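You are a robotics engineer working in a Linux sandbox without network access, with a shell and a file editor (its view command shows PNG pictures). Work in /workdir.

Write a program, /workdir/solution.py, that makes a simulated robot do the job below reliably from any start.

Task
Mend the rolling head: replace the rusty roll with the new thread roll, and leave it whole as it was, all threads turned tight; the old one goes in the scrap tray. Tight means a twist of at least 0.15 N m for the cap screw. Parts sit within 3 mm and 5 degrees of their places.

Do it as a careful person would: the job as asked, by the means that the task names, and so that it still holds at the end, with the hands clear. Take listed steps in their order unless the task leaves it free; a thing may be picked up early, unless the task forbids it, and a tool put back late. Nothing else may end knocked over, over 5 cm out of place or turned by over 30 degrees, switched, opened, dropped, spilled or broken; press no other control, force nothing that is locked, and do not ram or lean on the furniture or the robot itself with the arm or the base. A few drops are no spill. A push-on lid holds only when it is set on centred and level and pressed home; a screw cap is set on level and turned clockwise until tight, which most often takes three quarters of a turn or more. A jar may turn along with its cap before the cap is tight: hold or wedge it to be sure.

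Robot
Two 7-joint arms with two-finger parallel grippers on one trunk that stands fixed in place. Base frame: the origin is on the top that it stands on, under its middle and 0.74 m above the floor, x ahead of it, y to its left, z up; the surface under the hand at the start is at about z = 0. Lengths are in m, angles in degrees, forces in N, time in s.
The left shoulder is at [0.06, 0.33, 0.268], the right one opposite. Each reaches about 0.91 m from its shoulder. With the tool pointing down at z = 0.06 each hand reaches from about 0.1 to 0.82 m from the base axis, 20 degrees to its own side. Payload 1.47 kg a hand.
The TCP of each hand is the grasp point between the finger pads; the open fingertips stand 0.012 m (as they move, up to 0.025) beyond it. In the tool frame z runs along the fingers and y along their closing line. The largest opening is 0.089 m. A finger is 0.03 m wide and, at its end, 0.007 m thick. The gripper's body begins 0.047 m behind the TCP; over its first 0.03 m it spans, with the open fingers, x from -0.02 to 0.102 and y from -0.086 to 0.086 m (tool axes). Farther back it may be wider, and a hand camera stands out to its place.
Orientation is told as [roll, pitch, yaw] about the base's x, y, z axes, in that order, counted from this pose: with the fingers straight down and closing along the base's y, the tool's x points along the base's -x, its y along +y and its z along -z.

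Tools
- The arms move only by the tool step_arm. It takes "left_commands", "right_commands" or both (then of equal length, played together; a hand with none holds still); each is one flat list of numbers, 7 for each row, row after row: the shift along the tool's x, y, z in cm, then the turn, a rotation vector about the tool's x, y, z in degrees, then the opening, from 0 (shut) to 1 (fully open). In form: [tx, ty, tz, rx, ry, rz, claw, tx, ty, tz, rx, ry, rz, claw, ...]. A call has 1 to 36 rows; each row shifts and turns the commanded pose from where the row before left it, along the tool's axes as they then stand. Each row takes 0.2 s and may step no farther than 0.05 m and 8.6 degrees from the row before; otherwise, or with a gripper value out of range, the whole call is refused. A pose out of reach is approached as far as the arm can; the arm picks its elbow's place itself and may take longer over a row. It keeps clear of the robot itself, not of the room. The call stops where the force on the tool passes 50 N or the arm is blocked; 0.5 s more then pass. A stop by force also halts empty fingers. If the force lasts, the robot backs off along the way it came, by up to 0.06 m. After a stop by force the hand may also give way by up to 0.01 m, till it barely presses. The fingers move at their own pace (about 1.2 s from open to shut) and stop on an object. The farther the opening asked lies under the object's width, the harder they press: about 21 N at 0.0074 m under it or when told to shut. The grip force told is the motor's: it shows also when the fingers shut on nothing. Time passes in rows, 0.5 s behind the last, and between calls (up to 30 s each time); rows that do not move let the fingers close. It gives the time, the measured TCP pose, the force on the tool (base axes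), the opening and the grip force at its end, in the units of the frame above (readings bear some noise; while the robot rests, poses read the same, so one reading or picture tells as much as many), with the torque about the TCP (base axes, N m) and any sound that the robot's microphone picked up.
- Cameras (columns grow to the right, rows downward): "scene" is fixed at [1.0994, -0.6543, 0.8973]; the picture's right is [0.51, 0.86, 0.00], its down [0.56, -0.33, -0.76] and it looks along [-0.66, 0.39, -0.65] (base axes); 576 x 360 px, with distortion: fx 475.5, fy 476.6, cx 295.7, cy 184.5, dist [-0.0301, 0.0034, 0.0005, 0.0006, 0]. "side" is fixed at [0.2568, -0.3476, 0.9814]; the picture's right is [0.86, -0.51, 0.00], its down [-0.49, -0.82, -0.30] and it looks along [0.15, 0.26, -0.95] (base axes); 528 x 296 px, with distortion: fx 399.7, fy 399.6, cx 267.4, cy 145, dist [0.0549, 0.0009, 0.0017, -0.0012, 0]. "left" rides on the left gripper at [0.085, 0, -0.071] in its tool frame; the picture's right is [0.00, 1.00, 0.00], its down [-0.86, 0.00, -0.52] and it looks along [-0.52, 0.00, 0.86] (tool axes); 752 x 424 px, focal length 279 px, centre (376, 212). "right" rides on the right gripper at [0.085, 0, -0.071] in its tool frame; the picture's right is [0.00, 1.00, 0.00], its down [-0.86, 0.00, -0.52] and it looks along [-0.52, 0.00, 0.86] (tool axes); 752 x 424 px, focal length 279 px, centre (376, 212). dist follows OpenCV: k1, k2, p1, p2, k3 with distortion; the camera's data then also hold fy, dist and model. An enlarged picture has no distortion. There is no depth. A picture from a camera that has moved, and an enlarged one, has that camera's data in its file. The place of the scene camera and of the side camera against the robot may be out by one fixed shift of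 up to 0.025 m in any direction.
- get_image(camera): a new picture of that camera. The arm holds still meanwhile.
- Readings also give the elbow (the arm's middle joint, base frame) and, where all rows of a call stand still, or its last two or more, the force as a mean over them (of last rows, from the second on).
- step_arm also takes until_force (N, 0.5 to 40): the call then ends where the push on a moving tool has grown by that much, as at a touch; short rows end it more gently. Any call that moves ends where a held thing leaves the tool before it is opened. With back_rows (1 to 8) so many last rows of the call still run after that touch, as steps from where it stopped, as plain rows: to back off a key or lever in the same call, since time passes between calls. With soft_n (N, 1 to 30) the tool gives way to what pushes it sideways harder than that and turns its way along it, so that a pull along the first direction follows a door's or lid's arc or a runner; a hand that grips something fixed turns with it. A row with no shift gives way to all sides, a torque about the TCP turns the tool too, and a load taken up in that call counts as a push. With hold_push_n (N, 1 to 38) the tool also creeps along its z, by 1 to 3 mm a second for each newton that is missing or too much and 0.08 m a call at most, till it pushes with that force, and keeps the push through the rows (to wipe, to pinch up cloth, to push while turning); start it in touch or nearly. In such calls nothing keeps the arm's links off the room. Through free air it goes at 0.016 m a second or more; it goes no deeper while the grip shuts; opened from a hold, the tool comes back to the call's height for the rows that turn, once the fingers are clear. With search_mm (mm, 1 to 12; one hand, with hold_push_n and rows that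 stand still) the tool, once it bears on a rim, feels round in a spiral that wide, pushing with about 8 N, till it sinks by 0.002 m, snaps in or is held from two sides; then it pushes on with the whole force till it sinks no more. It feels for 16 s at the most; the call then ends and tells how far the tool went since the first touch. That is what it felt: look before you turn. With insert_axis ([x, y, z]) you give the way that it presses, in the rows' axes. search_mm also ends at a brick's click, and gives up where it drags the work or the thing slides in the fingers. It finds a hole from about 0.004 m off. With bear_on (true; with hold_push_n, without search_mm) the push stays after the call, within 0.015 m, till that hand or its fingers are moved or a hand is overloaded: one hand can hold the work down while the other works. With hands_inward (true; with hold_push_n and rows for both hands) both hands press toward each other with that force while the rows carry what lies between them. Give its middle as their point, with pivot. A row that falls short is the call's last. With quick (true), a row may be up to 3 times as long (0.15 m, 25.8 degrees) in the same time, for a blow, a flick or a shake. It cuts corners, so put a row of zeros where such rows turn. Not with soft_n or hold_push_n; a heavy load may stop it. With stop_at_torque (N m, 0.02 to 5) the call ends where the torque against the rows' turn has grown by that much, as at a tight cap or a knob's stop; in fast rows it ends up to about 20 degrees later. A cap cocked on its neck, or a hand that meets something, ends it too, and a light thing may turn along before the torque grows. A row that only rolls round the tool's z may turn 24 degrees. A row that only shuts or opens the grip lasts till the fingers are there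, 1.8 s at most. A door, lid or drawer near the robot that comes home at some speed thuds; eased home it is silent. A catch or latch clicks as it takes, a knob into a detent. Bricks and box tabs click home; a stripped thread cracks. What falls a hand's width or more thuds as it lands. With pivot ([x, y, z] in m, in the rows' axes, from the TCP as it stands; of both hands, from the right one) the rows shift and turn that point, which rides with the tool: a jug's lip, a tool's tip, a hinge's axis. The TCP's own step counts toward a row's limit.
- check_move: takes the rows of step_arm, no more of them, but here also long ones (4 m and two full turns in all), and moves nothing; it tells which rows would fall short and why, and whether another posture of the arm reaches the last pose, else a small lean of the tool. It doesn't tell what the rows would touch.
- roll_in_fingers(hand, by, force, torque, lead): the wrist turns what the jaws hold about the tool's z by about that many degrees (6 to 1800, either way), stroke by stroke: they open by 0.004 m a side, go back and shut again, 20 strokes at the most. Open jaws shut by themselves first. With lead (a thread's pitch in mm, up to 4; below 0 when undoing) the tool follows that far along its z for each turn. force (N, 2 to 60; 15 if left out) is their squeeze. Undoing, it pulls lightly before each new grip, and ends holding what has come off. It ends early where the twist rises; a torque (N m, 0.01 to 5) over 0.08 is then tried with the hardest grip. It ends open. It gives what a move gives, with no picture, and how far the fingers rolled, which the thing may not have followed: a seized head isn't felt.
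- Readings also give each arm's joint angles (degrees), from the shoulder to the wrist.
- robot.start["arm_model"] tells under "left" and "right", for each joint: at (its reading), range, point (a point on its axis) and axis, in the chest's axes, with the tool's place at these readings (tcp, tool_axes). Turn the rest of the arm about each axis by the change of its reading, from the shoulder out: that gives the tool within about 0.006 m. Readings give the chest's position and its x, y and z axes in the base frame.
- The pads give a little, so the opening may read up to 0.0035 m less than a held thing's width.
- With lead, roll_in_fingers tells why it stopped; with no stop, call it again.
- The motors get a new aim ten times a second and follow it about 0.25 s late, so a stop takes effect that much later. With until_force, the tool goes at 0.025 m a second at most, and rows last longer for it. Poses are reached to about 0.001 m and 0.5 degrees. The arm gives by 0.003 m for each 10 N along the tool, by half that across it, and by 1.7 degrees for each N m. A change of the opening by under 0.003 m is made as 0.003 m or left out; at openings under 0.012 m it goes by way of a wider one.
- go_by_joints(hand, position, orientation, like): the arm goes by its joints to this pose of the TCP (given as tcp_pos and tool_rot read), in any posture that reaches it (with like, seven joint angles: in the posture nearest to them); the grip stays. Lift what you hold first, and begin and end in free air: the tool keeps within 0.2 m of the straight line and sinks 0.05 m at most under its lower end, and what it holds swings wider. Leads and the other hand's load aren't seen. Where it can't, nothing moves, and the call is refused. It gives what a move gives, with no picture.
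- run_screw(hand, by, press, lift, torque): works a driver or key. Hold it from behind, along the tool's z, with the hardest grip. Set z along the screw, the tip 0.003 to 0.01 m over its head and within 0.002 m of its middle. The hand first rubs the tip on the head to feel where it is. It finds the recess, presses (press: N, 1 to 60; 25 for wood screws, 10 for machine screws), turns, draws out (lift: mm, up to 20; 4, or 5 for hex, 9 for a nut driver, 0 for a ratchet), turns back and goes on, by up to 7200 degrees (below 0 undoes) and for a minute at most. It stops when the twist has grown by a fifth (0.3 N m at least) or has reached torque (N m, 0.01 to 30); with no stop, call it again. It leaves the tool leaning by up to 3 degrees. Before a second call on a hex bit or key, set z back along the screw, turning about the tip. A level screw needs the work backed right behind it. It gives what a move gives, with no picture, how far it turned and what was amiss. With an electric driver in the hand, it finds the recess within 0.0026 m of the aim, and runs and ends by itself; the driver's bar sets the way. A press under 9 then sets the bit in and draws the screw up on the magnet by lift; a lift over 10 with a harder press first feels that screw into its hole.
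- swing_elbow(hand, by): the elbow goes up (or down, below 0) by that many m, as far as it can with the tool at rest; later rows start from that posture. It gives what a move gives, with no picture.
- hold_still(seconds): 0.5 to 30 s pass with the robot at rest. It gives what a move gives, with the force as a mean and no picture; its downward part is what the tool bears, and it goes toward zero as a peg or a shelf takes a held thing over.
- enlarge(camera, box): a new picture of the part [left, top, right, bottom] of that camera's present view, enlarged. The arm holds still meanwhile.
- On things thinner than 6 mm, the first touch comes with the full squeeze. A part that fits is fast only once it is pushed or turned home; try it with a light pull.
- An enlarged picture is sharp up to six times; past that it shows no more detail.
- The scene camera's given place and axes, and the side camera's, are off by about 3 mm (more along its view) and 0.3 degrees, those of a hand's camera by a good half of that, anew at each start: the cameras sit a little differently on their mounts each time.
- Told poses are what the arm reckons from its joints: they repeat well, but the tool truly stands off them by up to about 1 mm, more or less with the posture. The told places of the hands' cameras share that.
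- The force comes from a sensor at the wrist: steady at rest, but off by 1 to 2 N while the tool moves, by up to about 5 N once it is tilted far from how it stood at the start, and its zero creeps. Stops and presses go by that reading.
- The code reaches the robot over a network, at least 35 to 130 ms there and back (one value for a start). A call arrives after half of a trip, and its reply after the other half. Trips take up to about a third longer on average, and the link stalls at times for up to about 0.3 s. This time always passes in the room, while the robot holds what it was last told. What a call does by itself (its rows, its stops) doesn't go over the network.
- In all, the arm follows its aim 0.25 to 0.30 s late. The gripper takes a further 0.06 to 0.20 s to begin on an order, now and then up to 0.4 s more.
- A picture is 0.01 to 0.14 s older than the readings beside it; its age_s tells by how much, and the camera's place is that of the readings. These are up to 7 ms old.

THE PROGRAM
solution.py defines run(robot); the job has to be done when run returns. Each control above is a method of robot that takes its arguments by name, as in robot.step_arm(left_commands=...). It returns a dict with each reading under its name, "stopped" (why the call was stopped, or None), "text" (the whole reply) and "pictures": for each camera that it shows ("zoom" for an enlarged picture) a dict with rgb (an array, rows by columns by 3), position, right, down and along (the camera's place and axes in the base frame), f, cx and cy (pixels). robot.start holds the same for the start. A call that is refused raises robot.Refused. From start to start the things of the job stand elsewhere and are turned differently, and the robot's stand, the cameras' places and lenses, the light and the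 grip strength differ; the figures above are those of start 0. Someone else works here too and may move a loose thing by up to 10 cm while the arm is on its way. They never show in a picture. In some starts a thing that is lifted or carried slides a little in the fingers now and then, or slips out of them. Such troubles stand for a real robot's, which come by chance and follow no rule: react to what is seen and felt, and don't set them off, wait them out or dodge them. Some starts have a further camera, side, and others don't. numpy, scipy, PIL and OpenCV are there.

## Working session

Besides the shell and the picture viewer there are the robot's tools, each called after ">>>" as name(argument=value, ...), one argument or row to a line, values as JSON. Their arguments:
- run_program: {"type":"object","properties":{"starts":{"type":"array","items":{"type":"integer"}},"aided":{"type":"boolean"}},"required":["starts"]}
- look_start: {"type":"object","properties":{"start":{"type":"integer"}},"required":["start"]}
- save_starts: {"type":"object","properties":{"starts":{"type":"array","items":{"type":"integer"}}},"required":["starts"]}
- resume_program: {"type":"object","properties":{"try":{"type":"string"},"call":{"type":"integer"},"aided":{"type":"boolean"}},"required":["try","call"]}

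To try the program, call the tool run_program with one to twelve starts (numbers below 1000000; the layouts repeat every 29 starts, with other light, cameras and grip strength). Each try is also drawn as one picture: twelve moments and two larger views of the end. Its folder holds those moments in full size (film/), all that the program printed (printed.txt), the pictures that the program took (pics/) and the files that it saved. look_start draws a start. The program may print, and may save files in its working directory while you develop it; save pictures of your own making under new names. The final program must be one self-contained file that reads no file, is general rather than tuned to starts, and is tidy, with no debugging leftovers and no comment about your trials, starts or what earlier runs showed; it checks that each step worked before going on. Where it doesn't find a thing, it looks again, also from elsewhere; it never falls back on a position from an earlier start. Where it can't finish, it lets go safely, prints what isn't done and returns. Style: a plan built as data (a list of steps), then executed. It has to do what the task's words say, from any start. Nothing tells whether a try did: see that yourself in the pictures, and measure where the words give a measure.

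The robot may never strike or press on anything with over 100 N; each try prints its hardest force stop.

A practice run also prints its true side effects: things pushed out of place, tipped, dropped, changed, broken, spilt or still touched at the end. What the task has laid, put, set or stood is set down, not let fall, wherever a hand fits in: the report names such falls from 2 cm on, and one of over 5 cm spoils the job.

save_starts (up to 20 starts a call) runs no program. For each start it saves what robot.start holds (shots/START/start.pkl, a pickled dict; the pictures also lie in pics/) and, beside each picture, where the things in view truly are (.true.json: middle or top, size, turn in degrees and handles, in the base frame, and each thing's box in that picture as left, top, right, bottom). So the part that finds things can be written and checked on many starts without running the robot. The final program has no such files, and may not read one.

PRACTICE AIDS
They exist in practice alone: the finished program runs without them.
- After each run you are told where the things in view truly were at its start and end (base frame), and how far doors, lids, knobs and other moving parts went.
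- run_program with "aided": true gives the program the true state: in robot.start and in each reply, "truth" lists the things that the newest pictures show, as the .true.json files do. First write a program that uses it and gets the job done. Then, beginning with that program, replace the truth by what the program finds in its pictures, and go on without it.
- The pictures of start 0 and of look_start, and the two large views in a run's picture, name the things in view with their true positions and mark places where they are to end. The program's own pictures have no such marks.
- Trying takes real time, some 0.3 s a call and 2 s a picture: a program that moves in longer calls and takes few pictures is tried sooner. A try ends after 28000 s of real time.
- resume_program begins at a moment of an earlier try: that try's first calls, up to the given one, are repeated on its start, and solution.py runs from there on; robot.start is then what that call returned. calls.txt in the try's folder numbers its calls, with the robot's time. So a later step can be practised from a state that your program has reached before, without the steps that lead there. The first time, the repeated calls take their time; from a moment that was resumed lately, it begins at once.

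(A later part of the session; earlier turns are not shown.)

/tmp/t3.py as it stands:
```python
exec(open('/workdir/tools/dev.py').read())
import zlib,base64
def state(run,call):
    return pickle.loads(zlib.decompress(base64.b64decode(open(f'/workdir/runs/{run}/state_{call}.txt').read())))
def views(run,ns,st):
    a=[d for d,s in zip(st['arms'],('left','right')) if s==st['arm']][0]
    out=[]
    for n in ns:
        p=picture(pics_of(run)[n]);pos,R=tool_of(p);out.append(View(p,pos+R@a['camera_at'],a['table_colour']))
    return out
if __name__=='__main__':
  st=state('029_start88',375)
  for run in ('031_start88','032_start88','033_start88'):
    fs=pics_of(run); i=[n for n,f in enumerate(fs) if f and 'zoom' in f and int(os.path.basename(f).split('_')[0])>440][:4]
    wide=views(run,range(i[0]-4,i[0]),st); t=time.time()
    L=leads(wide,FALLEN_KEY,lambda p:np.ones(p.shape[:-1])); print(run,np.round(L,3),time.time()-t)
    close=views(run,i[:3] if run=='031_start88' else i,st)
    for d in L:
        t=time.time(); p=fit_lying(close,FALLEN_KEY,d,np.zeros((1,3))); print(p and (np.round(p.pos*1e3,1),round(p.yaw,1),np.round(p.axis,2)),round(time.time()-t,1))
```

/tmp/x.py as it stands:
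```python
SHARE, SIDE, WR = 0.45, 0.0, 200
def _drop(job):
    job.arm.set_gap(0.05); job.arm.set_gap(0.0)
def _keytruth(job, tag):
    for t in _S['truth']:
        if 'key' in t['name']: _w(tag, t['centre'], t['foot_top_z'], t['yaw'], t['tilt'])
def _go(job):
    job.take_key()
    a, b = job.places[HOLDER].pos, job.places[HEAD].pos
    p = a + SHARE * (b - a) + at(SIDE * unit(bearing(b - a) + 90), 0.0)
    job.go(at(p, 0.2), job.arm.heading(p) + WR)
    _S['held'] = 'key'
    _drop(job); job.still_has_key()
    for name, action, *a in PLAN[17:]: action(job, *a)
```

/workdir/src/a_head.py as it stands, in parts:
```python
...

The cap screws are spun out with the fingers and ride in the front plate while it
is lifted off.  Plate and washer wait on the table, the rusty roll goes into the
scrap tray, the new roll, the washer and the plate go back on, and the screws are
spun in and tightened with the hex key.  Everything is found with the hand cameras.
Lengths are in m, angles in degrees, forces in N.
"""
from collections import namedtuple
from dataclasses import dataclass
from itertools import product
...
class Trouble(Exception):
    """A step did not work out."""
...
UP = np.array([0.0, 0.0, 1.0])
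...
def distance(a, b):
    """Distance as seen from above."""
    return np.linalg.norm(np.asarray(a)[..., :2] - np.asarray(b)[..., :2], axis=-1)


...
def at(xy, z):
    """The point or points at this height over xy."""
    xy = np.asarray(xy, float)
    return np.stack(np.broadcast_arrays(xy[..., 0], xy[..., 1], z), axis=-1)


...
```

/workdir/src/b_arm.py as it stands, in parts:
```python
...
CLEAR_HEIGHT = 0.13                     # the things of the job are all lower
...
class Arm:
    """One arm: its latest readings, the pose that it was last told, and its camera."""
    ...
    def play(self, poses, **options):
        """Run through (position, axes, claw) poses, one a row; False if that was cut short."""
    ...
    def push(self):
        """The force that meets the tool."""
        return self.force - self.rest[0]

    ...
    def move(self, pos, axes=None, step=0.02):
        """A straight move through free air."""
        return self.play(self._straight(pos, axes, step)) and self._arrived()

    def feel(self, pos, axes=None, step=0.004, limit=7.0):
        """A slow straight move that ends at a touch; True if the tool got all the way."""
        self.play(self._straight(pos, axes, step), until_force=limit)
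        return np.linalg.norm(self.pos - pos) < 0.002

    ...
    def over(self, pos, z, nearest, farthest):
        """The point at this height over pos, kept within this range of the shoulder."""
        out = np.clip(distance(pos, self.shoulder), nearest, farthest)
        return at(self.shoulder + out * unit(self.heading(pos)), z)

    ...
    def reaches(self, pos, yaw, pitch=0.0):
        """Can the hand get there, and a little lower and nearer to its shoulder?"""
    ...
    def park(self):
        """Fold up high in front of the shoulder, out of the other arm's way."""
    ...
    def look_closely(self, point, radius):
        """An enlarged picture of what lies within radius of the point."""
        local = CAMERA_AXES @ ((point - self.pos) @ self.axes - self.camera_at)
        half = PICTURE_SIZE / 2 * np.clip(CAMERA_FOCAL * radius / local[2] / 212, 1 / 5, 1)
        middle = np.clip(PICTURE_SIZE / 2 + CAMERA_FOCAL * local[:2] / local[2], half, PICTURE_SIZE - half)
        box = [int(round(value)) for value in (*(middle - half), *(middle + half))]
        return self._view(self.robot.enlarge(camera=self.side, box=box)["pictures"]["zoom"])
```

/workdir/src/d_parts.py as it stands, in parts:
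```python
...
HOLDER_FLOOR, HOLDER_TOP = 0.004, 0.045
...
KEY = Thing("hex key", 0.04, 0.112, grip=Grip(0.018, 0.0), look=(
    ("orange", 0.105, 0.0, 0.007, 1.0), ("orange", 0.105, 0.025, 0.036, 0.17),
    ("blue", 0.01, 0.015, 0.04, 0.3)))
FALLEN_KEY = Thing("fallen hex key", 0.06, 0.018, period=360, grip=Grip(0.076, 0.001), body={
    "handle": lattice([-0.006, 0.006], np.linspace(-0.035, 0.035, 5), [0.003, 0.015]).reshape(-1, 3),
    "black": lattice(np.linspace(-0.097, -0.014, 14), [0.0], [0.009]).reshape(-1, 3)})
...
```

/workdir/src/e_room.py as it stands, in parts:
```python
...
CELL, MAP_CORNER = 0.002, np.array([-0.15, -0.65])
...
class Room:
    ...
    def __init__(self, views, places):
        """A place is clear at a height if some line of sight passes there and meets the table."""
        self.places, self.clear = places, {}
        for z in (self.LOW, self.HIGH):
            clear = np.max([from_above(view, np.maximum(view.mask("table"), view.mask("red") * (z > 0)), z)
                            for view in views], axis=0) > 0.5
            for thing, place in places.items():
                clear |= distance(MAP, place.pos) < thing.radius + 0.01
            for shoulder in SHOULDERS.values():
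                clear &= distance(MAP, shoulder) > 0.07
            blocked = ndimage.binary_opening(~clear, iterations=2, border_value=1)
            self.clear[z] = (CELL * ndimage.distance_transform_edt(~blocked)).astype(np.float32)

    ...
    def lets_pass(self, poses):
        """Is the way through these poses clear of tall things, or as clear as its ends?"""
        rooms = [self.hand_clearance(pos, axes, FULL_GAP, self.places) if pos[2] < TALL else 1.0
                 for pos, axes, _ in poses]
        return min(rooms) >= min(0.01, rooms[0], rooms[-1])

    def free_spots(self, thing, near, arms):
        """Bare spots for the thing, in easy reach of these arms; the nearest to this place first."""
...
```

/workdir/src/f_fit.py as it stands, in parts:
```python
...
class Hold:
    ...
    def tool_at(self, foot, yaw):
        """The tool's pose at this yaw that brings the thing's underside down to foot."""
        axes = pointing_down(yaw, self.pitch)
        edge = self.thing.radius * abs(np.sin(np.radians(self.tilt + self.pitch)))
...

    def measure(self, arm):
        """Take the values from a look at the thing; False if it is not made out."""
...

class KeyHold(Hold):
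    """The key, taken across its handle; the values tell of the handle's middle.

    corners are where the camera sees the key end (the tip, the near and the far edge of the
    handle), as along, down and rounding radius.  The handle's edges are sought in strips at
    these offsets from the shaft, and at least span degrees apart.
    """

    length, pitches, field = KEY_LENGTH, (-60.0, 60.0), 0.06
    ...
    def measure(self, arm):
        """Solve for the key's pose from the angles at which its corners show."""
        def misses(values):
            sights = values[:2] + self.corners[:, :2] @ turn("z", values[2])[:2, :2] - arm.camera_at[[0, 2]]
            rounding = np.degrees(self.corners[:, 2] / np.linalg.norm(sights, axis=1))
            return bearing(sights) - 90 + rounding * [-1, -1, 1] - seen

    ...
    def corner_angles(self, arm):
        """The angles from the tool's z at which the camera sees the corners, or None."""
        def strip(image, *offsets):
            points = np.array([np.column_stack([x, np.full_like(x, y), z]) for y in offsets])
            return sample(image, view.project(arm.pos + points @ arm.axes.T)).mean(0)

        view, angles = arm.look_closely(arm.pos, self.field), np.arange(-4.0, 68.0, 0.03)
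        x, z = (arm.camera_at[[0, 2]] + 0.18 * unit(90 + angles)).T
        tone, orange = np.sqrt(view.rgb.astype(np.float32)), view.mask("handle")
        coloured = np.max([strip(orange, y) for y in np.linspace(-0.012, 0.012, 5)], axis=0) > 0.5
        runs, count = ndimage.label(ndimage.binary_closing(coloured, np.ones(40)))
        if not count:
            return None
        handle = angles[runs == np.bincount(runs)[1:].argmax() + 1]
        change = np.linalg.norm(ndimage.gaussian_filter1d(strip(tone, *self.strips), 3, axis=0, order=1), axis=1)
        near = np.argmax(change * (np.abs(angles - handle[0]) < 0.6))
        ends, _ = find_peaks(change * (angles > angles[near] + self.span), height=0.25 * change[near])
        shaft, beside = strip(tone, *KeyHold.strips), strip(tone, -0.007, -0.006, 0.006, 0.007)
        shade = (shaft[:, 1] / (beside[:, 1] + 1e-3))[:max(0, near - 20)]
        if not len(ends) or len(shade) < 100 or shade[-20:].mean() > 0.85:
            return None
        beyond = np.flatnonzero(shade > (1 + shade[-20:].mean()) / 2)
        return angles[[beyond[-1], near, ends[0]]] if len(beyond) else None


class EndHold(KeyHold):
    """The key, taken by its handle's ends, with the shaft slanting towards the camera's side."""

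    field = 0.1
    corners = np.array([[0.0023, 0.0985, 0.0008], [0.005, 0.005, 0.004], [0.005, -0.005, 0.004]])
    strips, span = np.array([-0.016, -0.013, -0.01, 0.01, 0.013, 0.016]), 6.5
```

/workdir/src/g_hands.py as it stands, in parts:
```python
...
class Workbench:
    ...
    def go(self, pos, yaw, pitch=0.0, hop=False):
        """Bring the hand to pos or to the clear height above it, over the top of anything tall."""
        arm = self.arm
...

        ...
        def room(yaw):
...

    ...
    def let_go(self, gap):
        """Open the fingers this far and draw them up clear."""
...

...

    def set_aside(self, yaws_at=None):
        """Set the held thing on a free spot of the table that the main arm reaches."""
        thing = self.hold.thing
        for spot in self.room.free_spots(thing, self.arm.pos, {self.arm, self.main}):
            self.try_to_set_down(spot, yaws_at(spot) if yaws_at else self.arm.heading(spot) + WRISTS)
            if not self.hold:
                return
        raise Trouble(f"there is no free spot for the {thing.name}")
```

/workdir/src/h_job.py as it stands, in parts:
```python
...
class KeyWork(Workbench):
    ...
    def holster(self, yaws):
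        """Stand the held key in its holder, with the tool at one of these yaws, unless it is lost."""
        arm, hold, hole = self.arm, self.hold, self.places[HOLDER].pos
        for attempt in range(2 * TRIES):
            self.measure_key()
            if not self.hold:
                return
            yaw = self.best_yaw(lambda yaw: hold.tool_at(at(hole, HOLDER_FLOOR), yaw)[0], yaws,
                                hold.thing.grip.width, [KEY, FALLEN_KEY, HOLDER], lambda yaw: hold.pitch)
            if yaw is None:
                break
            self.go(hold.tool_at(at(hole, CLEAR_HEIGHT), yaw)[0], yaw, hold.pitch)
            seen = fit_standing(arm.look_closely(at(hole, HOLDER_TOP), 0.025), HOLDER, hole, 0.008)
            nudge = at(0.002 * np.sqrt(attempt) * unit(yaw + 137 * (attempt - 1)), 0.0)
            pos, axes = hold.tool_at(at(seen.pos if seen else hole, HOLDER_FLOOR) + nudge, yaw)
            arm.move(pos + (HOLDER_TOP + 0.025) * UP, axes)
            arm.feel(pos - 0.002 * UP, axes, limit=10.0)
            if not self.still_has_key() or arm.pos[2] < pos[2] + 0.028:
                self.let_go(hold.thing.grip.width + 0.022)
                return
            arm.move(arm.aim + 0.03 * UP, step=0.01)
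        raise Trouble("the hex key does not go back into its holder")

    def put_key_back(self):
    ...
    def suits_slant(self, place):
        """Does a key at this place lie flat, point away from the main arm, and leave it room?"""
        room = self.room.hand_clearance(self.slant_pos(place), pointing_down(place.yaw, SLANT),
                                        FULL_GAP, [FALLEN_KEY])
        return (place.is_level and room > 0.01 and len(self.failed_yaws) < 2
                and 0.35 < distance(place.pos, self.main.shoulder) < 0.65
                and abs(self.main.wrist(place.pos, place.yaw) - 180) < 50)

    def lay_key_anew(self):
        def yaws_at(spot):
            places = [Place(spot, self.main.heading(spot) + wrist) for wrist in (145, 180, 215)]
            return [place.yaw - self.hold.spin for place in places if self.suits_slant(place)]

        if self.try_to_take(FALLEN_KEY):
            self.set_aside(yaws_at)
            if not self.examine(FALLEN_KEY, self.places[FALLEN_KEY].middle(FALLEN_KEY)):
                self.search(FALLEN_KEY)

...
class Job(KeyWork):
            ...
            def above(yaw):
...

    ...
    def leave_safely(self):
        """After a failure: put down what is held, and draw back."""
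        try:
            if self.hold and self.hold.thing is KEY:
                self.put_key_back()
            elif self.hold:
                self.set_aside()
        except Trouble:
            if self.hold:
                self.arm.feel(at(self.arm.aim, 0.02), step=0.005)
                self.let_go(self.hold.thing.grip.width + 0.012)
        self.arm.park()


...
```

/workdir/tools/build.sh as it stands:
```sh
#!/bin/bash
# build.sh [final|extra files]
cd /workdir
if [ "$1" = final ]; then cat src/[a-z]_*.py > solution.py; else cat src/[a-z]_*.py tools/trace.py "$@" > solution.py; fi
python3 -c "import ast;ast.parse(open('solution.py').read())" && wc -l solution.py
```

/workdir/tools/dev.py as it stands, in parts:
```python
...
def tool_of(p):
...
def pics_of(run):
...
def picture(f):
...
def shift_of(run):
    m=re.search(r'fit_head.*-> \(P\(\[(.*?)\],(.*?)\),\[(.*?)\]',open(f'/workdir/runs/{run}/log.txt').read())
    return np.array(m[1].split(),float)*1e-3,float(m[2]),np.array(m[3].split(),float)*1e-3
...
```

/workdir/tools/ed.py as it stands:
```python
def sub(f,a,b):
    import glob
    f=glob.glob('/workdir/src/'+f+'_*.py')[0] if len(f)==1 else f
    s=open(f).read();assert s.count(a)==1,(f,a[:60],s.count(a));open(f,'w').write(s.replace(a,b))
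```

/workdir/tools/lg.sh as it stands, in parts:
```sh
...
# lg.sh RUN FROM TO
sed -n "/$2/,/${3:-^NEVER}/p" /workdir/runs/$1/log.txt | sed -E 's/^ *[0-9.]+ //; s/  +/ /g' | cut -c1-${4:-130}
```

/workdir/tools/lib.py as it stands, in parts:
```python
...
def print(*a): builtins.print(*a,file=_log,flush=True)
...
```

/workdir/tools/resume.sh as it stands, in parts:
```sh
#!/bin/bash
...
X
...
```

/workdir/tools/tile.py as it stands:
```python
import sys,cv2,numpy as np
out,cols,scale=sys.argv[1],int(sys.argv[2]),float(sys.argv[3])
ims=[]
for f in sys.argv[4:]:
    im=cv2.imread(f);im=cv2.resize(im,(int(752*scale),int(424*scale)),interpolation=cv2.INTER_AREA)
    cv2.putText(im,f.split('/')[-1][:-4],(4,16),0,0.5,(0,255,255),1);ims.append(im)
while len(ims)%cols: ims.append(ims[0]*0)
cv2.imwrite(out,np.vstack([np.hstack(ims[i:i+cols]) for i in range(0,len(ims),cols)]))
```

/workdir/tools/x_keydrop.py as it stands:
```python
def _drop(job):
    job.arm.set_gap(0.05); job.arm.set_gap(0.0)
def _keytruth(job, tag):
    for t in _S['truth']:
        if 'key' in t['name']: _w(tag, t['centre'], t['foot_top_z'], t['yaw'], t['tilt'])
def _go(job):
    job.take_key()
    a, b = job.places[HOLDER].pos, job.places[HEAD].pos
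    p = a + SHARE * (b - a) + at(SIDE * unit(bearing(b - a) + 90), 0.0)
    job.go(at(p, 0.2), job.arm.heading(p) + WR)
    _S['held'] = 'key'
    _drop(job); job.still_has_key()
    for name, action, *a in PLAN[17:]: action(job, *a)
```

View /workdir/view/t.png

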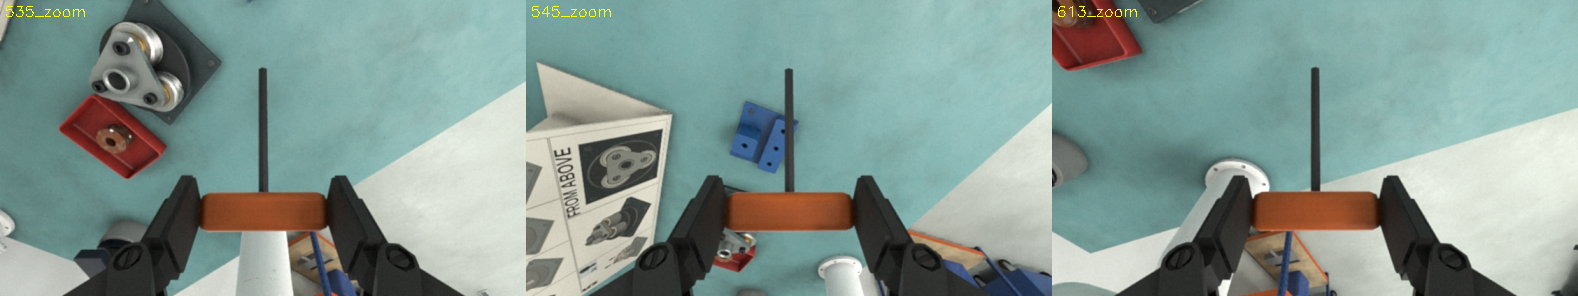

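```bash
cd /workdir && cp src/f_fit.py /tmp/f_old.py && cat > /tmp/e.py <<'E'
exec(open('tools/ed.py').read())
sub('f','''        change = np.linalg.norm(ndimage.gaussian_filter1d(strip(tone, *self.strips), 3, axis=0, order=1), axis=1)
        near = np.argmax(change * (np.abs(angles - handle[0]) < 0.6))
        ends, _ = find_peaks(change * (angles > angles[near] + self.span), height=0.25 * change[near])
        shaft, beside = strip(tone, *KeyHold.strips), strip(tone, -0.007, -0.006, 0.006, 0.007)
        shade = (shaft[:, 1] / (beside[:, 1] + 1e-3))[:max(0, near - 20)]
        if not len(ends) or len(shade) < 100 or shade[-20:].mean() > 0.85:
            return None
        beyond = np.flatnonzero(shade > (1 + shade[-20:].mean()) / 2)
        return angles[[beyond[-1], near, ends[0]]] if len(beyond) else None
''','''        change = np.linalg.norm(slope(*self.strips), axis=1)
        near = np.argmax(change * (np.abs(angles - handle[0]) < 0.6))
        ends, _ = find_peaks(change * (angles > angles[near] + self.span), height=0.25 * change[near])
        darkening = -slope(*KeyHold.strips)[:, 1] - np.abs(slope(-0.007, -0.006, 0.006, 0.007)[:, 1])
        tip = np.argmax(darkening * (angles < angles[near] - 1))
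        return angles[[tip, near, ends[0]]] if len(ends) and darkening[tip] > 0.08 else None
''')
sub('f','''        view, angles = arm.look_closely(arm.pos, self.field)''','''        def slope(*offsets):
            return ndimage.gaussian_filter1d(strip(tone, *offsets), 3, axis=0, order=1)

        view, angles = arm.look_closely(arm.pos, self.field)''')
sub('f','[0.005, 0.005, 0.004], [0.005, -0.005, 0.004]])','[0.003, 0.0065, 0.006], [0.003, -0.0025, 0.006]])')
E
python3 /tmp/e.py && cat > /tmp/t7.py <<'E'
exec(open('/tmp/t3.py').read().split("if __name__")[0])
New,NewE=KeyHold,EndHold
src=open('/tmp/f_old.py').read(); exec(src[src.index('class KeyHold'):])
class A: pass
for run in sorted(os.listdir('runs')):
    if not run.startswith(('025','026','029')): continue
    sts=sorted(glob.glob(f'runs/{run}/state_*.txt'),key=lambda f:int(f.split('_')[-1][:-4]))
    if not sts: continue
    st=state(run,int(sts[-1].split('_')[-1][:-4])); st['arm']=st['main']
    L=open(f'runs/{run}/log.txt').read()
    for m in re.finditer(r'measure +-> (\w+) hex key \[(.*?)\].*?pic(\d+)(.*)',L):
        n=int(m[3]); v=views(run,[n],st)[0]; p=picture(pics_of(run)[n]); a=A(); a.pos,a.axes=tool_of(p); a.camera_at=st['arms'][st['main']=='right']['camera_at']; a.look_closely=lambda *x:v
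        o=KeyHold(KEY,np.zeros(5)).corner_angles(a); w=New(KEY,np.zeros(5)).corner_angles(a)
        print(run,n,None if o is None else np.round(o,2),None if w is None or o is None else np.round(w-o,2),m[4][:32])
st=state('029_start88',375); run='034_start88'
for n in (22,24,37):
    v=views(run,[n],st)[0]; p=picture(pics_of(run)[n]); a=A(); a.pos,a.axes=tool_of(p); a.camera_at=st['arms'][1]['camera_at']; a.look_closely=lambda *x:v
    h=NewE(FALLEN_KEY,np.array([-.009,0,.011,45,0])); print(n,h.corner_angles(a),h.measure(a),np.round(h.values*[1e3,1e3,1e3,1,1],1))
E
python3 /tmp/t7.py
```

```text
029_start101 61 [26.33 31.52 63.92] [0. 0. 0.]  err [0.5 0.2 -0.8] tilt 0
029_start101 62 [26.36 31.58 64.01] [0. 0. 0.]  err [0.3 0.4 -0.2] tilt 0
029_start108 65 [26.42 31.76 64.34] [0. 0. 0.]  err [0.7 -0.8 -1.1] tilt 0
029_start108 66 [26.33 31.76 64.43] [0. 0. 0.]  err [0.0 0.9 0.2] tilt 0
029_start88 56 [25.82 30.44 64.01] [0. 0. 0.]  err [0.6 -0.1 0.1] tilt 0
029_start88 57 [25.88 30.47 64.1 ] [0. 0. 0.]  err [0.9 -0.1 0.3] tilt 0
029_start89 85 [26.06 31.13 63.29] [0. 0. 0.]  err [0.7 -0.4 -0.0] tilt 0
029_start89 86 [26.   31.22 63.44] [0.03 0.   0.  ]  err [-0.5 -0.1 0.8] tilt 0
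029_start90 59 [26.21 31.25 63.77] [0. 0. 0.]  err [0.9 -0.2 -1.1] tilt 0
029_start90 60 [26.24 31.28 63.92] [0.03 0.   0.  ]  err [0.0 0.2 0.1] tilt 0
029_start96 60 [26.27 31.22 63.59] [0. 0. 0.]  err [-0.0 -0.1 -0.6] tilt 0
029_start96 61 [25.52 28.55 60.56] [0. 0. 0.]  err [0.3 -0.9 0.4] tilt 1
22 [ 8.84 44.09 54.14] True [-10.8   0.   10.7  44.    0. ]
24 [ 9.02 44.06 54.08] True [-11.    0.   11.   43.7   0. ]
37 [ 8.69 43.85 53.96] True [-10.    0.   10.6  43.7   0. ]
```

```bash
cd /workdir && cat > /tmp/e.py <<'E'
exec(open('tools/ed.py').read())
sub('h','''            self.go(hold.tool_at(at(hole, CLEAR_HEIGHT), yaw)[0], yaw, hold.pitch)
            seen =''','''            above, axes = hold.tool_at(at(hole, HOLDER_TOP + 0.028), yaw)
            self.go(above, yaw, hold.pitch)
            arm.move(above, axes)
            seen =''')
sub('h','''            pos, axes = hold.tool_at(at(seen.pos if seen else hole, HOLDER_FLOOR) + nudge, yaw)
            arm.move(pos + (HOLDER_TOP + 0.025) * UP, axes)
            arm.feel(pos - 0.002 * UP, axes, limit=10.0)
''','''            pos, _ = hold.tool_at(at(seen.pos if seen else hole, HOLDER_FLOOR) + nudge, yaw)
            arm.move(at(pos, above[2] - 0.005))
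            arm.feel(pos - 0.002 * UP, limit=10.0)
''')
sub('h','0.35 < distance(place.pos, self.main.shoulder) < 0.65','0.46 < distance(place.pos, self.main.shoulder) < 0.66')
sub('h','''            self.set_aside(yaws_at)
''','''            self.set_aside(self.main.over(self.arm.pos, 0.0, 0.55, 0.55), yaws_at)
''')
sub('g','''    def set_aside(self, yaws_at=None):
        """Set the held thing on a free spot of the table that the main arm reaches."""
        thing = self.hold.thing
        for spot in self.room.free_spots(thing, self.arm.pos, {self.arm, self.main}):''','''    def set_aside(self, near=None, yaws_at=None):
        """Set the held thing on a free spot of the table that the main arm reaches."""
        thing, near = self.hold.thing, self.arm.pos if near is None else near
        for spot in self.room.free_spots(thing, near, {self.arm, self.main}):''')
sub('h','''        """After a failure: put down what is held, and draw back."""
        try:
            if self.hold and self.hold.thing is KEY:
                self.put_key_back()
            elif self.hold:
                self.set_aside()
        except Trouble:
            if self.hold:
                self.arm.feel(at(self.arm.aim, 0.02), step=0.005)
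                self.let_go(self.hold.thing.grip.width + 0.012)
        self.arm.park()
''','''        """After a failure: put down what is held, in the best way that is left, and draw back."""
        ways = [self.put_key_back] if self.hold and self.hold.thing is KEY else []
        for way in ways + [self.set_aside, self.set_down_here]:
            with suppress(Trouble, self.arm.robot.Refused):
                if self.hold:
                    way()
        self.arm.park()
''')
sub('g','''        raise Trouble(f"there is no free spot for the {thing.name}")''','''        raise Trouble(f"there is no free spot for the {thing.name}")

    def set_down_here(self):
        """Lower the held thing onto whatever is under it."""
        self.arm.feel(at(self.arm.aim, 0.0), step=0.005)
        if self.arm.push()[2] > 2.0:
            self.let_go(self.hold.thing.grip.width + 0.012)''')
sub('a','from dataclasses','from contextlib import suppress\nfrom dataclasses')
sub('a','''The cap screws are spun out with the fingers and ride in the front plate while it
is lifted off.  Plate and washer wait on the table, the rusty roll goes into the
scrap tray, the new roll, the washer and the plate go back on, and the screws are
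spun in and tightened with the hex key.  Everything is found with the hand cameras.
Lengths are in m, angles in degrees, forces in N.''','''The cap screws are spun out with the fingers and ride in the front plate while it is
lifted off.  The plate waits, swung aside, on the other two pins, and the washer on the
table.  The rusty roll goes into the scrap tray; the new roll, the washer and the plate
go on; the screws are spun in and tightened with the hex key, which then goes back into
its holder.  Everything is found with the hand cameras.

Lengths are in m, angles in degrees, forces in N.''')
# signed clearance
sub('e','''            self.clear[z] = (CELL * ndimage.distance_transform_edt(~blocked)).astype(np.float32)''','''            self.clear[z] = (CELL * ndimage.distance_transform_edt(~blocked)).astype(np.float32)''')
E
python3 /tmp/e.py; grep -c detour runs/029_*/log.txt runs/03*/log.txt; cat /tmp/t5.py; grep -n "detour" runs/034_start88/log.txt | head -30; tail -5 runs/029_start91/log.txt runs/029_start95/log.txt | cut -c1-200
```

```text
runs/029_start101/log.txt:0
runs/029_start108/log.txt:0
runs/029_start88/log.txt:0
runs/029_start89/log.txt:0
runs/029_start90/log.txt:0
runs/029_start91/log.txt:0
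runs/029_start95/log.txt:0
runs/029_start96/log.txt:0
runs/030_start89/log.txt:0
runs/031_start88/log.txt:0
runs/032_start88/log.txt:0
runs/033_start88/log.txt:0
runs/034_start88/log.txt:9
exec(open('/tmp/t3.py').read().split("if __name__")[0])
ims=[]
for s in (88,89,91,95,96,108):
    run=f'029_start{s}'; c=sorted(int(re.findall(r'state_(\d+)',f)[0]) for f in glob.glob(f'/workdir/runs/{run}/state_*'))[1]
    st=state(run,c); m={z:np.unpackbits(v)[:500*650].reshape(500,650) for z,v in st['room'].items()}
    im=np.dstack([m[0.0]*120+m[0.07]*100]*3).astype('uint8')
    for n,(p,y,l) in st['places'].items():
        q=((p[:2]-MAP_CORNER)/CELL).astype(int); cv2.circle(im,(int(q[1]),int(q[0])),5,(0,0,255) if 'key' in n else (255,0,0),-1)
    for sh in SHOULDERS.values():
        q=((sh-MAP_CORNER)/CELL).astype(int); cv2.circle(im,(int(q[1]),int(q[0])),8,(0,200,0),-1)
    im=cv2.resize(im[::-1,::-1],None,fx=.6,fy=.6,interpolation=cv2.INTER_AREA); cv2.putText(im,str(s),(5,20),0,.7,(0,255,255),2); ims.append(np.pad(im,((2,2),(2,2),(0,0)),constant_values=255))
cv2.imwrite('/workdir/view/t.png',np.vstack([np.hstack(ims[:3]),np.hstack(ims[3:])]))
2:   0.0 #376   ! detour [417.0 -198.1 180.0] [556.1 -302.4 180.0]
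7: 946.1 #388  ! detour [547.3 -294.9 234.8] [480.9 -244.8 234.8]
16: 979.3 #406      ! detour [460.1 -257.4 303.2] [358.0 -322.0 170.0]
17: 982.1 #409      ! detour [357.8 -322.0 170.0] [358.0 -322.0 170.0]
18: 989.1 #413      ! detour [357.8 -322.0 170.2] [358.0 -322.0 170.0]
115:1171.4 #521       ! detour [453.9 -353.6 318.0] [486.6 -303.2 155.4]
169:1232.5 #558     ! detour [329.5 -387.5 241.7] [554.7 -300.0 241.7]
182:1249.1 #571   ! detour [555.8 -300.6 180.1] [555.4 -303.5 180.0]
198:1268.2 #584   ! detour [611.8 -325.3 239.5] [381.1 -147.5 235.3]tail: option used in invalid context -- 5
```

```bash
cd /workdir && python3 - <<'E'
exec(open('tools/ed.py').read())
sub('e','min(0.01, rooms[0], rooms[-1])','min(0.003, rooms[0], rooms[-1])')
E
(echo "SHARE, SIDE, WR = 0.4, 0.05, 200"; cat tools/x_keydrop.py) > /tmp/x.py; tools/resume.sh 029_start89 514 15 /tmp/x.py
```

```text
2018 solution.py
```

>>> resume_program(
  try="029_start89",
  call=514,
  aided=true,
)

```text
start 89: the program ran to its end; ended at 1332 s after 98 calls; force stops 0; side effects: none; picture: runs/035_start89/film.png
truly, at the start (base frame, m): thread roll middle [0.217, 0.326, 0.013], turned -120.0 degrees; bronze thrust washer middle [0.296, 0.128, 0.073], turned -135.0 degrees; thread roll middle [0.31, 0.076, 0.057], turned -135.0 degrees; bronze thrust washer middle [0.31, 0.076, 0.073], turned -135.0 degrees; thread roll middle [0.348, 0.114, 0.057], turned -135.0 degrees; bronze thrust washer middle [0.348, 0.114, 0.073], turned -135.0 degrees; front plate middle [0.313, 0.111, 0.089], turned -135.0 degrees; cap screw middle [0.296, 0.128, 0.082], turned -135.0 degrees; cap screw middle [0.31, 0.076, 0.082], turned -135.0 degrees; cap screw middle [0.348,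 0.114, 0.082], turned -135.0 degrees; rusty roll middle [0.296, 0.128, 0.057], turned -135.0 degrees; scrap tray top [0.443, 0.287, 0.004], turned -162.0 degrees; leaflet middle [0.574, 0.0, 0.133], turned -135.0 degrees; scrap tray middle [0.443, 0.287, 0.015], turned -162.0 degrees; tee handled hex key middle [0.194, -0.06, 0.058], turned -135.0 degrees
truly, at the end (base frame, m): thread roll middle [0.297, 0.128, 0.057], turned -163.0 degrees; bronze thrust washer middle [0.296, 0.128, 0.073], turned -135.0 degrees; thread roll middle [0.31, 0.076, 0.057], turned -135.0 degrees; bronze thrust washer middle [0.31, 0.076, 0.073], turned -135.0 degrees; thread roll middle [0.348, 0.114, 0.057], turned -135.0 degrees; bronze thrust washer middle [0.348, 0.114, 0.073], turned -135.0 degrees; front plate middle [0.313, 0.112, 0.089], turned -135.0 degrees; cap screw middle [0.296, 0.128, 0.082], turned -107.0 degrees; cap screw middle [0.31, 0.076, 0.082], turned -109.0 degrees; cap screw middle [0.348, 0.114, 0.082], turned -99.0 degrees; rusty roll middle [0.443, 0.285, 0.017], turned -130.0 degrees; scrap tray top [0.443, 0.287, 0.004], turned -162.0 degrees; tee handled hex key middle [0.307, -0.214, 0.009], turned -8.0 degrees; leaflet middle [0.589, -0.004, 0.133], turned -132.0 degrees
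trouble the hand does not get to its place
```

```bash
cd /workdir && sed -E 's/^ *[0-9.]+ //; s/  +/ /g' runs/035_start89/log.txt | grep -v -E "press|twist|stops so far: [0-9]$" | cut -c1-170 | tail -60
```

```text
#514 > take_key 
#518 fit_oblong hex_key,[191.4 -60.0 180.0] -> P([194.8 -60.0 0.0],45.9) 
#522 fit_oblong hex_key,[194.8 -60.0 0.0] -> P([194.7 -59.3 0.0],-135.1) 
#524 feel [194.7 -59.3 99.0] miss [-0.7 -0.3 0.4] dF [ 0.4 -0.3 -0.2] gap 39.9 elb 0.00
#526 feel [194.7 -59.3 149.0] miss [-0.4 -0.1 0.0] dF [ 0.1 0. -1.1] gap 17.7 elb -0.01
#529 ! step_arm heard: thud
#530 == tighten cap screw 3
#530 > take_key 
#532 ! swing_elbow
#534 fit_oblong hex_key,[194.8 -60.0 180.0] -> None 
#534 > restore_key 
#534 > search fallen_hex_key
#542 ! swing_elbow
#544 leads (_,_,_,_),fallen_hex_key -> ([194.0 126.0 5.0],[138.0 140.0 5.0],[162.0 130.0 35.0],[184.0 112.0 55.0]) 
#544 > examine fallen_hex_key,[194.0 126.0 5.0]
#546 ! swing_elbow
#552 fit_lying (_,_,_),fallen_hex_key,[194.0 126.0 5.0] -> P([167.8 132.3 0.0],76.1) q0.97 pic10 true [156.0 90.0 0.0] tilt 90 yaw -14.0
#552 examine -> True 
#552 > lay_key_anew 
#552 > try_to_take fallen_hex_key
#554 ! swing_elbow
#557 choose_grip fallen_hex_key -> (76.1,0) 
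#562 feel [167.8 132.3 18.0] miss [-0.5 0.4 0.0] dF [-0.4 0. 0.6] gap 88.8 elb -0.01
#563 grasp fallen_hex_key,76.1,0,0.0889 -> True 
#564 feel [167.8 132.3 33.0] miss [-0.7 0.7 0.0] dF [ 0.1 -0.1 -0.1] gap 75.9 elb -0.01
#564 lift P([167.8 132.3 0.0],76.1),76.1 -> True 
#564 try_to_take -> True 
#564 > set_aside [322.7 -153.2 0.0]
#564 > try_to_set_down [314.0 -170.0 0.0],(81.93,116.9,151.9)
#569 feel [313.7 -170.1 30.3] miss [-0.0 0.5 0.6] dF [ 0.2 -0.1 0.1] gap 75.9 elb 0.02
#570 feel [313.7 -170.1 16.8] miss [-0.1 0.2 1.5] dF [0. 0.3 1.9] gap 75.9 elb 0.02
#570 lower [314.0 -170.0 0.0],81.93,0.012 -> -7.165e-07 
#572 try_to_set_down -> True 
#572 > examine fallen_hex_key,[314.0 -170.0 9.0]
#585 fit_lying (_,_,_,_,_),fallen_hex_key,[314.0 -170.0 9.0] -> P([315.0 -170.6 0.0],81.5) q0.97 pic15 true [307.0 -214.0 0.0] tilt 90 yaw -8.0
#585 examine -> True 
#586 > try_to_take fallen_hex_key,(81.48,45)
#590 ! step_arm stopped in row 6 (left hand): the force on the tool changed by as much as was asked; the commanded pose now lies on the row's line, as far along as the to
#590 feel [315.2 -169.2 23.6] miss [0.9 12.2 11.6] dF [ 0.9 0. -1.3] gap 88.8 elb 0.06
#590 grasp fallen_hex_key,81.48,45,0.0889 -> False 
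#592 > search fallen_hex_key
#601 leads (_,_,_,_),fallen_hex_key -> ([284.0 -168.0 5.0],[342.0 -176.0 5.0],[312.0 -172.0 25.0],[430.0 282.0 5.0]) 
#601 > examine fallen_hex_key,[284.0 -168.0 5.0]
#602 ! detour [308.5 -160.5 321.3] [284.0 -168.0 170.0]
#611 ! step_arm left hand out of reach, approached as far as the arm can: row 12 (row 12: the arm would meet the other arm; short by 0.009 m and 7.0 degrees)
#612 ! step_arm left hand out of reach, approached as far as the arm can: row 1 (row 1: the arm would meet the other arm; short by 0.008 m and 7.0 degrees)
#612 TROUBLE the hand does not get to its place
#612 END
```

View /workdir/runs/035_start89/film.png

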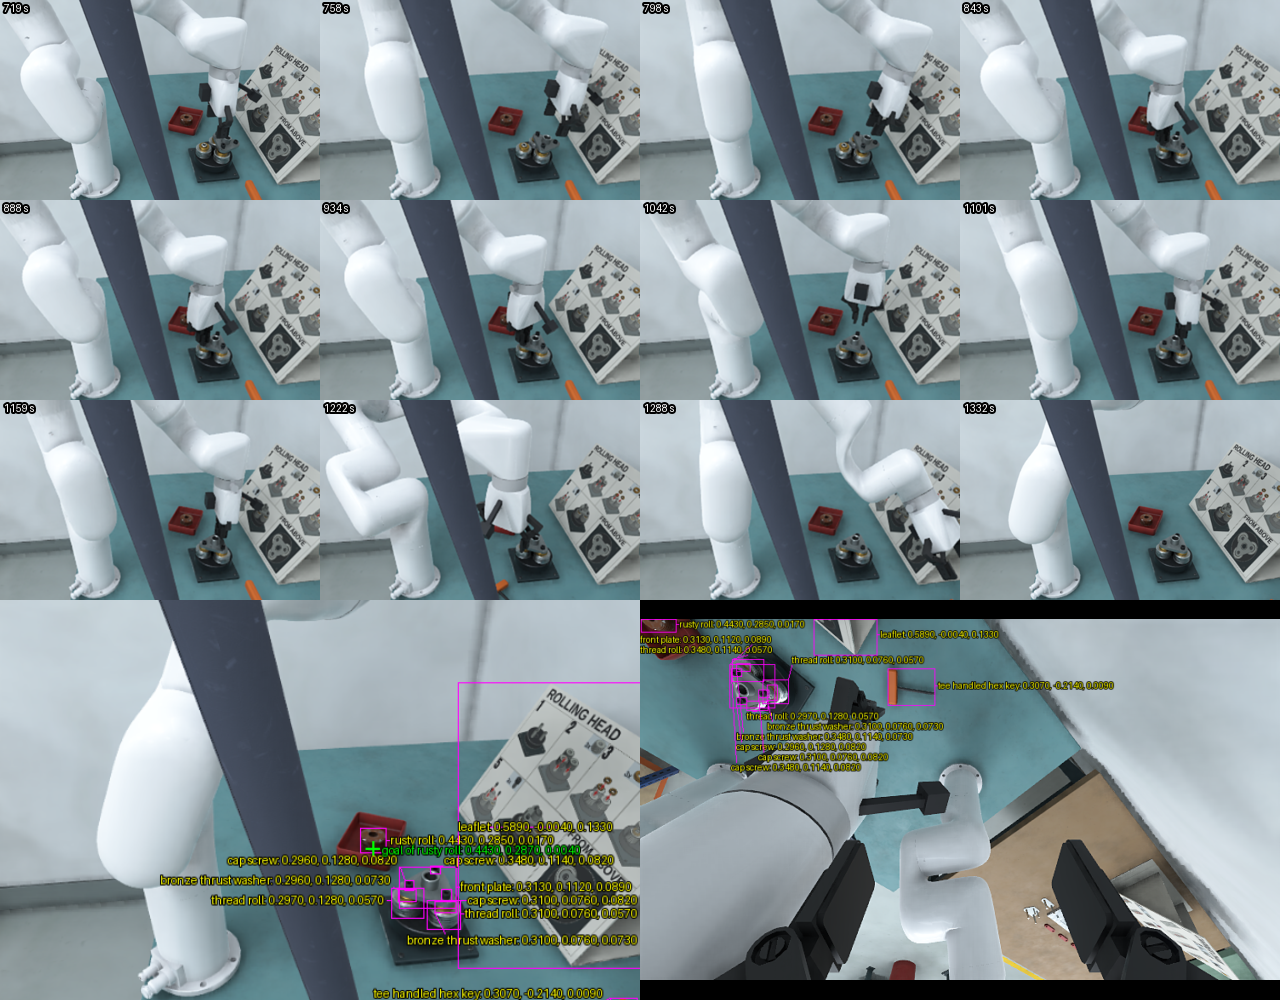

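```bash
cd /workdir && ls runs/035_start89 runs/035_start89/film | head -40; python3 tools/tile.py view/t.png 4 0.6 $(ls runs/035_start89/film/* | sed -n '1p;9p;10p;11p;12p'); ls runs/035_start89/pics | tail -22 | tr '\n' ' '
```

```text
runs/035_start89:
calls.txt
film
film.png
log.txt
pics
printed.txt
solution.py
state_530.txt

runs/035_start89/film:
00_719s.png
01_758s.png
02_798s.png
03_843s.png
04_888s.png
05_934s.png
06_1042s.png
07_1101s.png
08_1159s.png
09_1222s.png
10_1288s.png
11_1332s.png
635_zoom.json 635_zoom.png 638_zoom.json 638_zoom.png 640_zoom.json 640_zoom.png 642_zoom.json 642_zoom.png 653_left.json 653_left.png 655_left.json 655_left.png 657_left.json 657_left.png 659_left.json 659_left.png 663_zoom.json 663_zoom.png 665_zoom.json 665_zoom.png 668_zoom.json 668_zoom.png 
```

View /workdir/view/t.png

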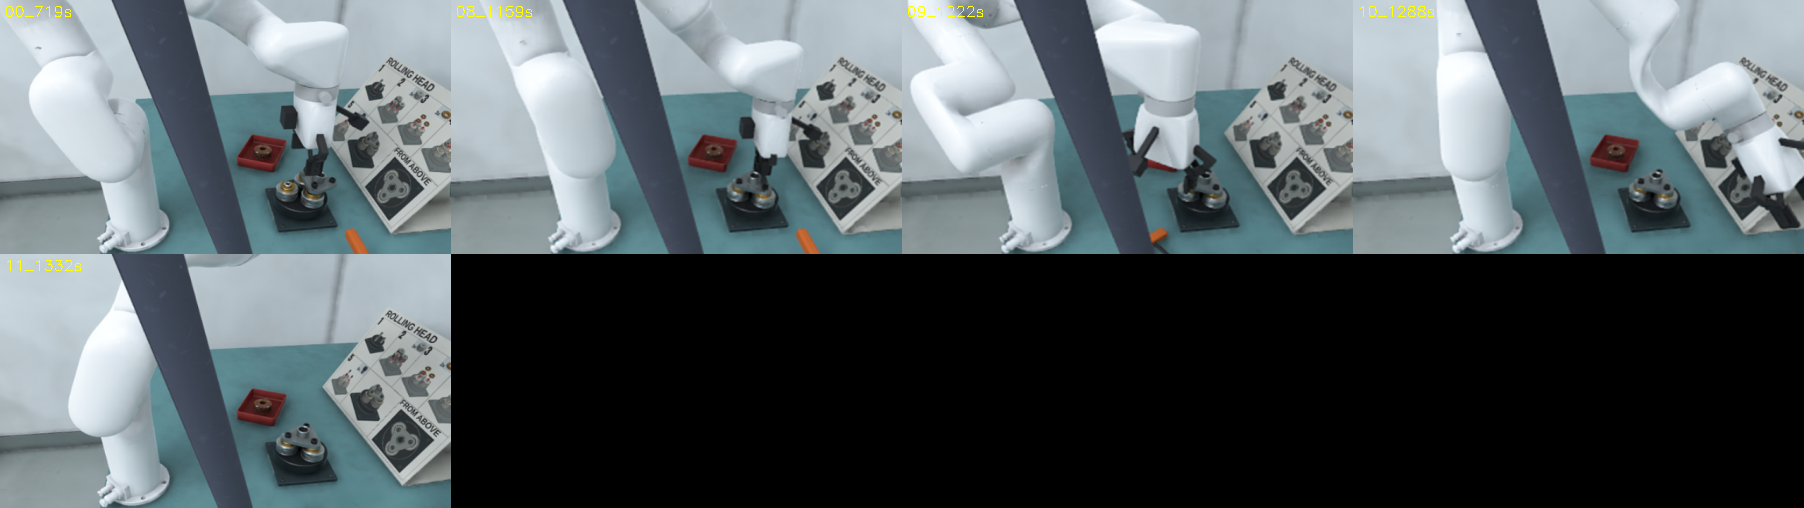

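```bash
cd /workdir && grep -h -A2 "changed by as much" runs/02[5-9]_*/log.txt runs/03*/log.txt | grep -E " feel " | sed -E 's/^ *[0-9.]+ //; s/  +/ /g' | cut -c1-110 | head -60; sed -n '590p' runs/035_start89/calls.txt | cut -c1-400
```

```text
#218 feel [153.6 -105.9 26.5] miss [-0.0 -0.0 1.1] dF [-0.2 -0.1 -0.2] gap 46.1 elb 0.01
#222 feel [330.5 -234.7 69.4] miss [0.6 0.3 1.4] dF [-0.1 -0.2 -0.1] gap 46.0 elb -0.06
#193 feel [273.4 123.2 79.7] miss [-0.7 0.1 3.9] dF [-0.5 0.4 1.1] gap 52.5 elb 0.04
#237 feel [161.0 110.1 25.7] miss [0.0 0.9 1.8] dF [ 0.1 -0.3 -0.1] gap 45.9 elb 0.09
#323 feel [296.2 128.1 68.9] miss [0.4 -0.1 1.5] dF [-0.3 -0.1 -0.1] gap 45.9 elb 0.00
#363 feel [345.2 78.7 135.0] miss [-0.6 1.6 -12.1] dF [-0.5 -0.4 -3.3] gap 26.1 elb 0.00
#364 feel [345.2 78.7 115.0] miss [0.7 -1.0 -0.0] dF [ 0.5 0.8 -0.7] gap 26.1 elb 0.00
#383 feel [345.8 78.0 134.3] miss [-0.4 0.4 -13.1] dF [-0.5 0.4 -2.6] gap 26.1 elb -0.00
#384 feel [345.8 78.0 114.3] miss [0.3 -0.3 -0.7] dF [-0.3 -0.2 -2.7] gap 26.1 elb -0.00
#165 feel [297.5 -290.8 25.8] miss [0.1 1.0 0.6] dF [0.1 0.5 0.6] gap 30.0 elb 0.07
#163 feel [113.7 94.1 24.9] miss [0.2 -0.3 0.6] dF [-0.2 0.2 1.4] gap 30.0 elb 0.05
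#327 feel [246.5 263.4 29.1] miss [4.0 -1.9 14.7] dF [-0.6 1.3 0.4] gap 44.3 elb 0.03
#359 feel [246.3 263.5 29.1] miss [4.0 -2.0 15.0] dF [-0.3 0. 0.5] gap 43.5 elb -0.04
#389 feel [246.6 263.7 29.1] miss [3.4 -1.8 16.0] dF [-0.2 0.1 0. ] gap 44.0 elb -0.02
#420 feel [246.6 263.5 29.1] miss [3.1 -2.1 15.0] dF [-1.2 0.8 1.4] gap 44.3 elb -0.03
#452 feel [246.3 263.4 29.1] miss [4.0 -1.3 15.5] dF [-0.3 0.2 0.5] gap 44.3 elb -0.06
#483 feel [246.7 263.4 29.1] miss [4.0 -2.2 16.4] dF [0. 0.3 0.4] gap 44.3 elb -0.03
#515 feel [246.5 263.2 29.1] miss [4.4 -1.7 14.4] dF [-0.2 1. 0.9] gap 44.3 elb -0.03
#548 feel [246.5 263.4 29.1] miss [3.9 -2.8 14.2] dF [-1.1 -1.5 0.5] gap 44.0 elb -0.05
#166 feel [257.7 -17.7 27.1] miss [-0.1 0.0 0.7] dF [0.1 0. 0.3] gap 29.9 elb -0.01
#234 feel [168.9 -149.5 73.0] miss [0.2 0.5 35.9] dF [-0.1 0. 0.2] gap 45.5 elb -0.10
#256 feel [169.1 -149.9 72.6] miss [0.0 0.1 2.9] dF [-0.3 0.6 -0.1] gap 45.5 elb -0.03
#634 feel [417.9 -403.2 17.5] miss [-0.0 0.4 1.5] dF [ 0.1 -0.1 0.9] gap 76.0 elb -0.00
#486 feel [555.5 -299.7 103.5] miss [-0.6 -0.3 38.9] dF [-1. -1.3 1.7] gap 76.0 elb 0.03
#564 feel [554.7 -300.0 103.7] miss [-0.5 -0.6 23.7] dF [ 2.9 0.3 -3.7] gap 76.0 elb -0.07
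#590 feel [315.2 -169.2 23.6] miss [0.9 12.2 11.6] dF [ 0.9 0. -1.3] gap 88.8 elb 0.06
590 1292.9 s step_arm
```

```bash
cd /workdir && python3 tools/tile.py view/t.png 2 0.8 runs/035_start89/pics/653_left.png runs/035_start89/pics/655_left.png; grep -n "590\|589\|588" runs/035_start89/log.txt | cut -c1-400
```

```text
38:1292.9 #590      ! step_arm stopped in row 6 (left hand): the force on the tool changed by as much as was asked; the commanded pose now lies on the row's line, as far along as the tool got
39:1292.9 #590      feel [315.2 -169.2 23.6] miss [0.9 12.2 11.6] dF [ 0.9  0.  -1.3] gap 88.8 elb 0.06
40:1292.9 #590     grasp fallen_hex_key,81.48,45,0.0889 -> False 
```

View /workdir/view/t.png

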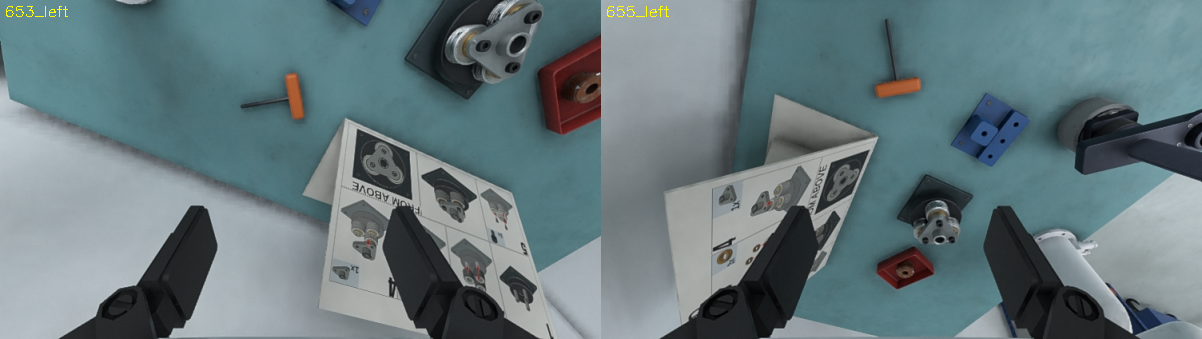

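```bash
cd /workdir && cat > /tmp/x.py <<'E'
def run(robot):
    a = Arm(robot, 'left')
    for i in range(6):
        a.play([(a.aim + 0.003 * a.aim_axes[:, 2], a.aim_axes, 1.0)])
        print(np.round(a.pos * 1e3, 1), np.round(a.push(), 1), np.round(a.moment - a.rest[1], 2))
    robot.get_image(camera='left'); robot.get_image(camera='scene')
E
tools/build.sh /tmp/x.py
```

```text
2000 solution.py
```

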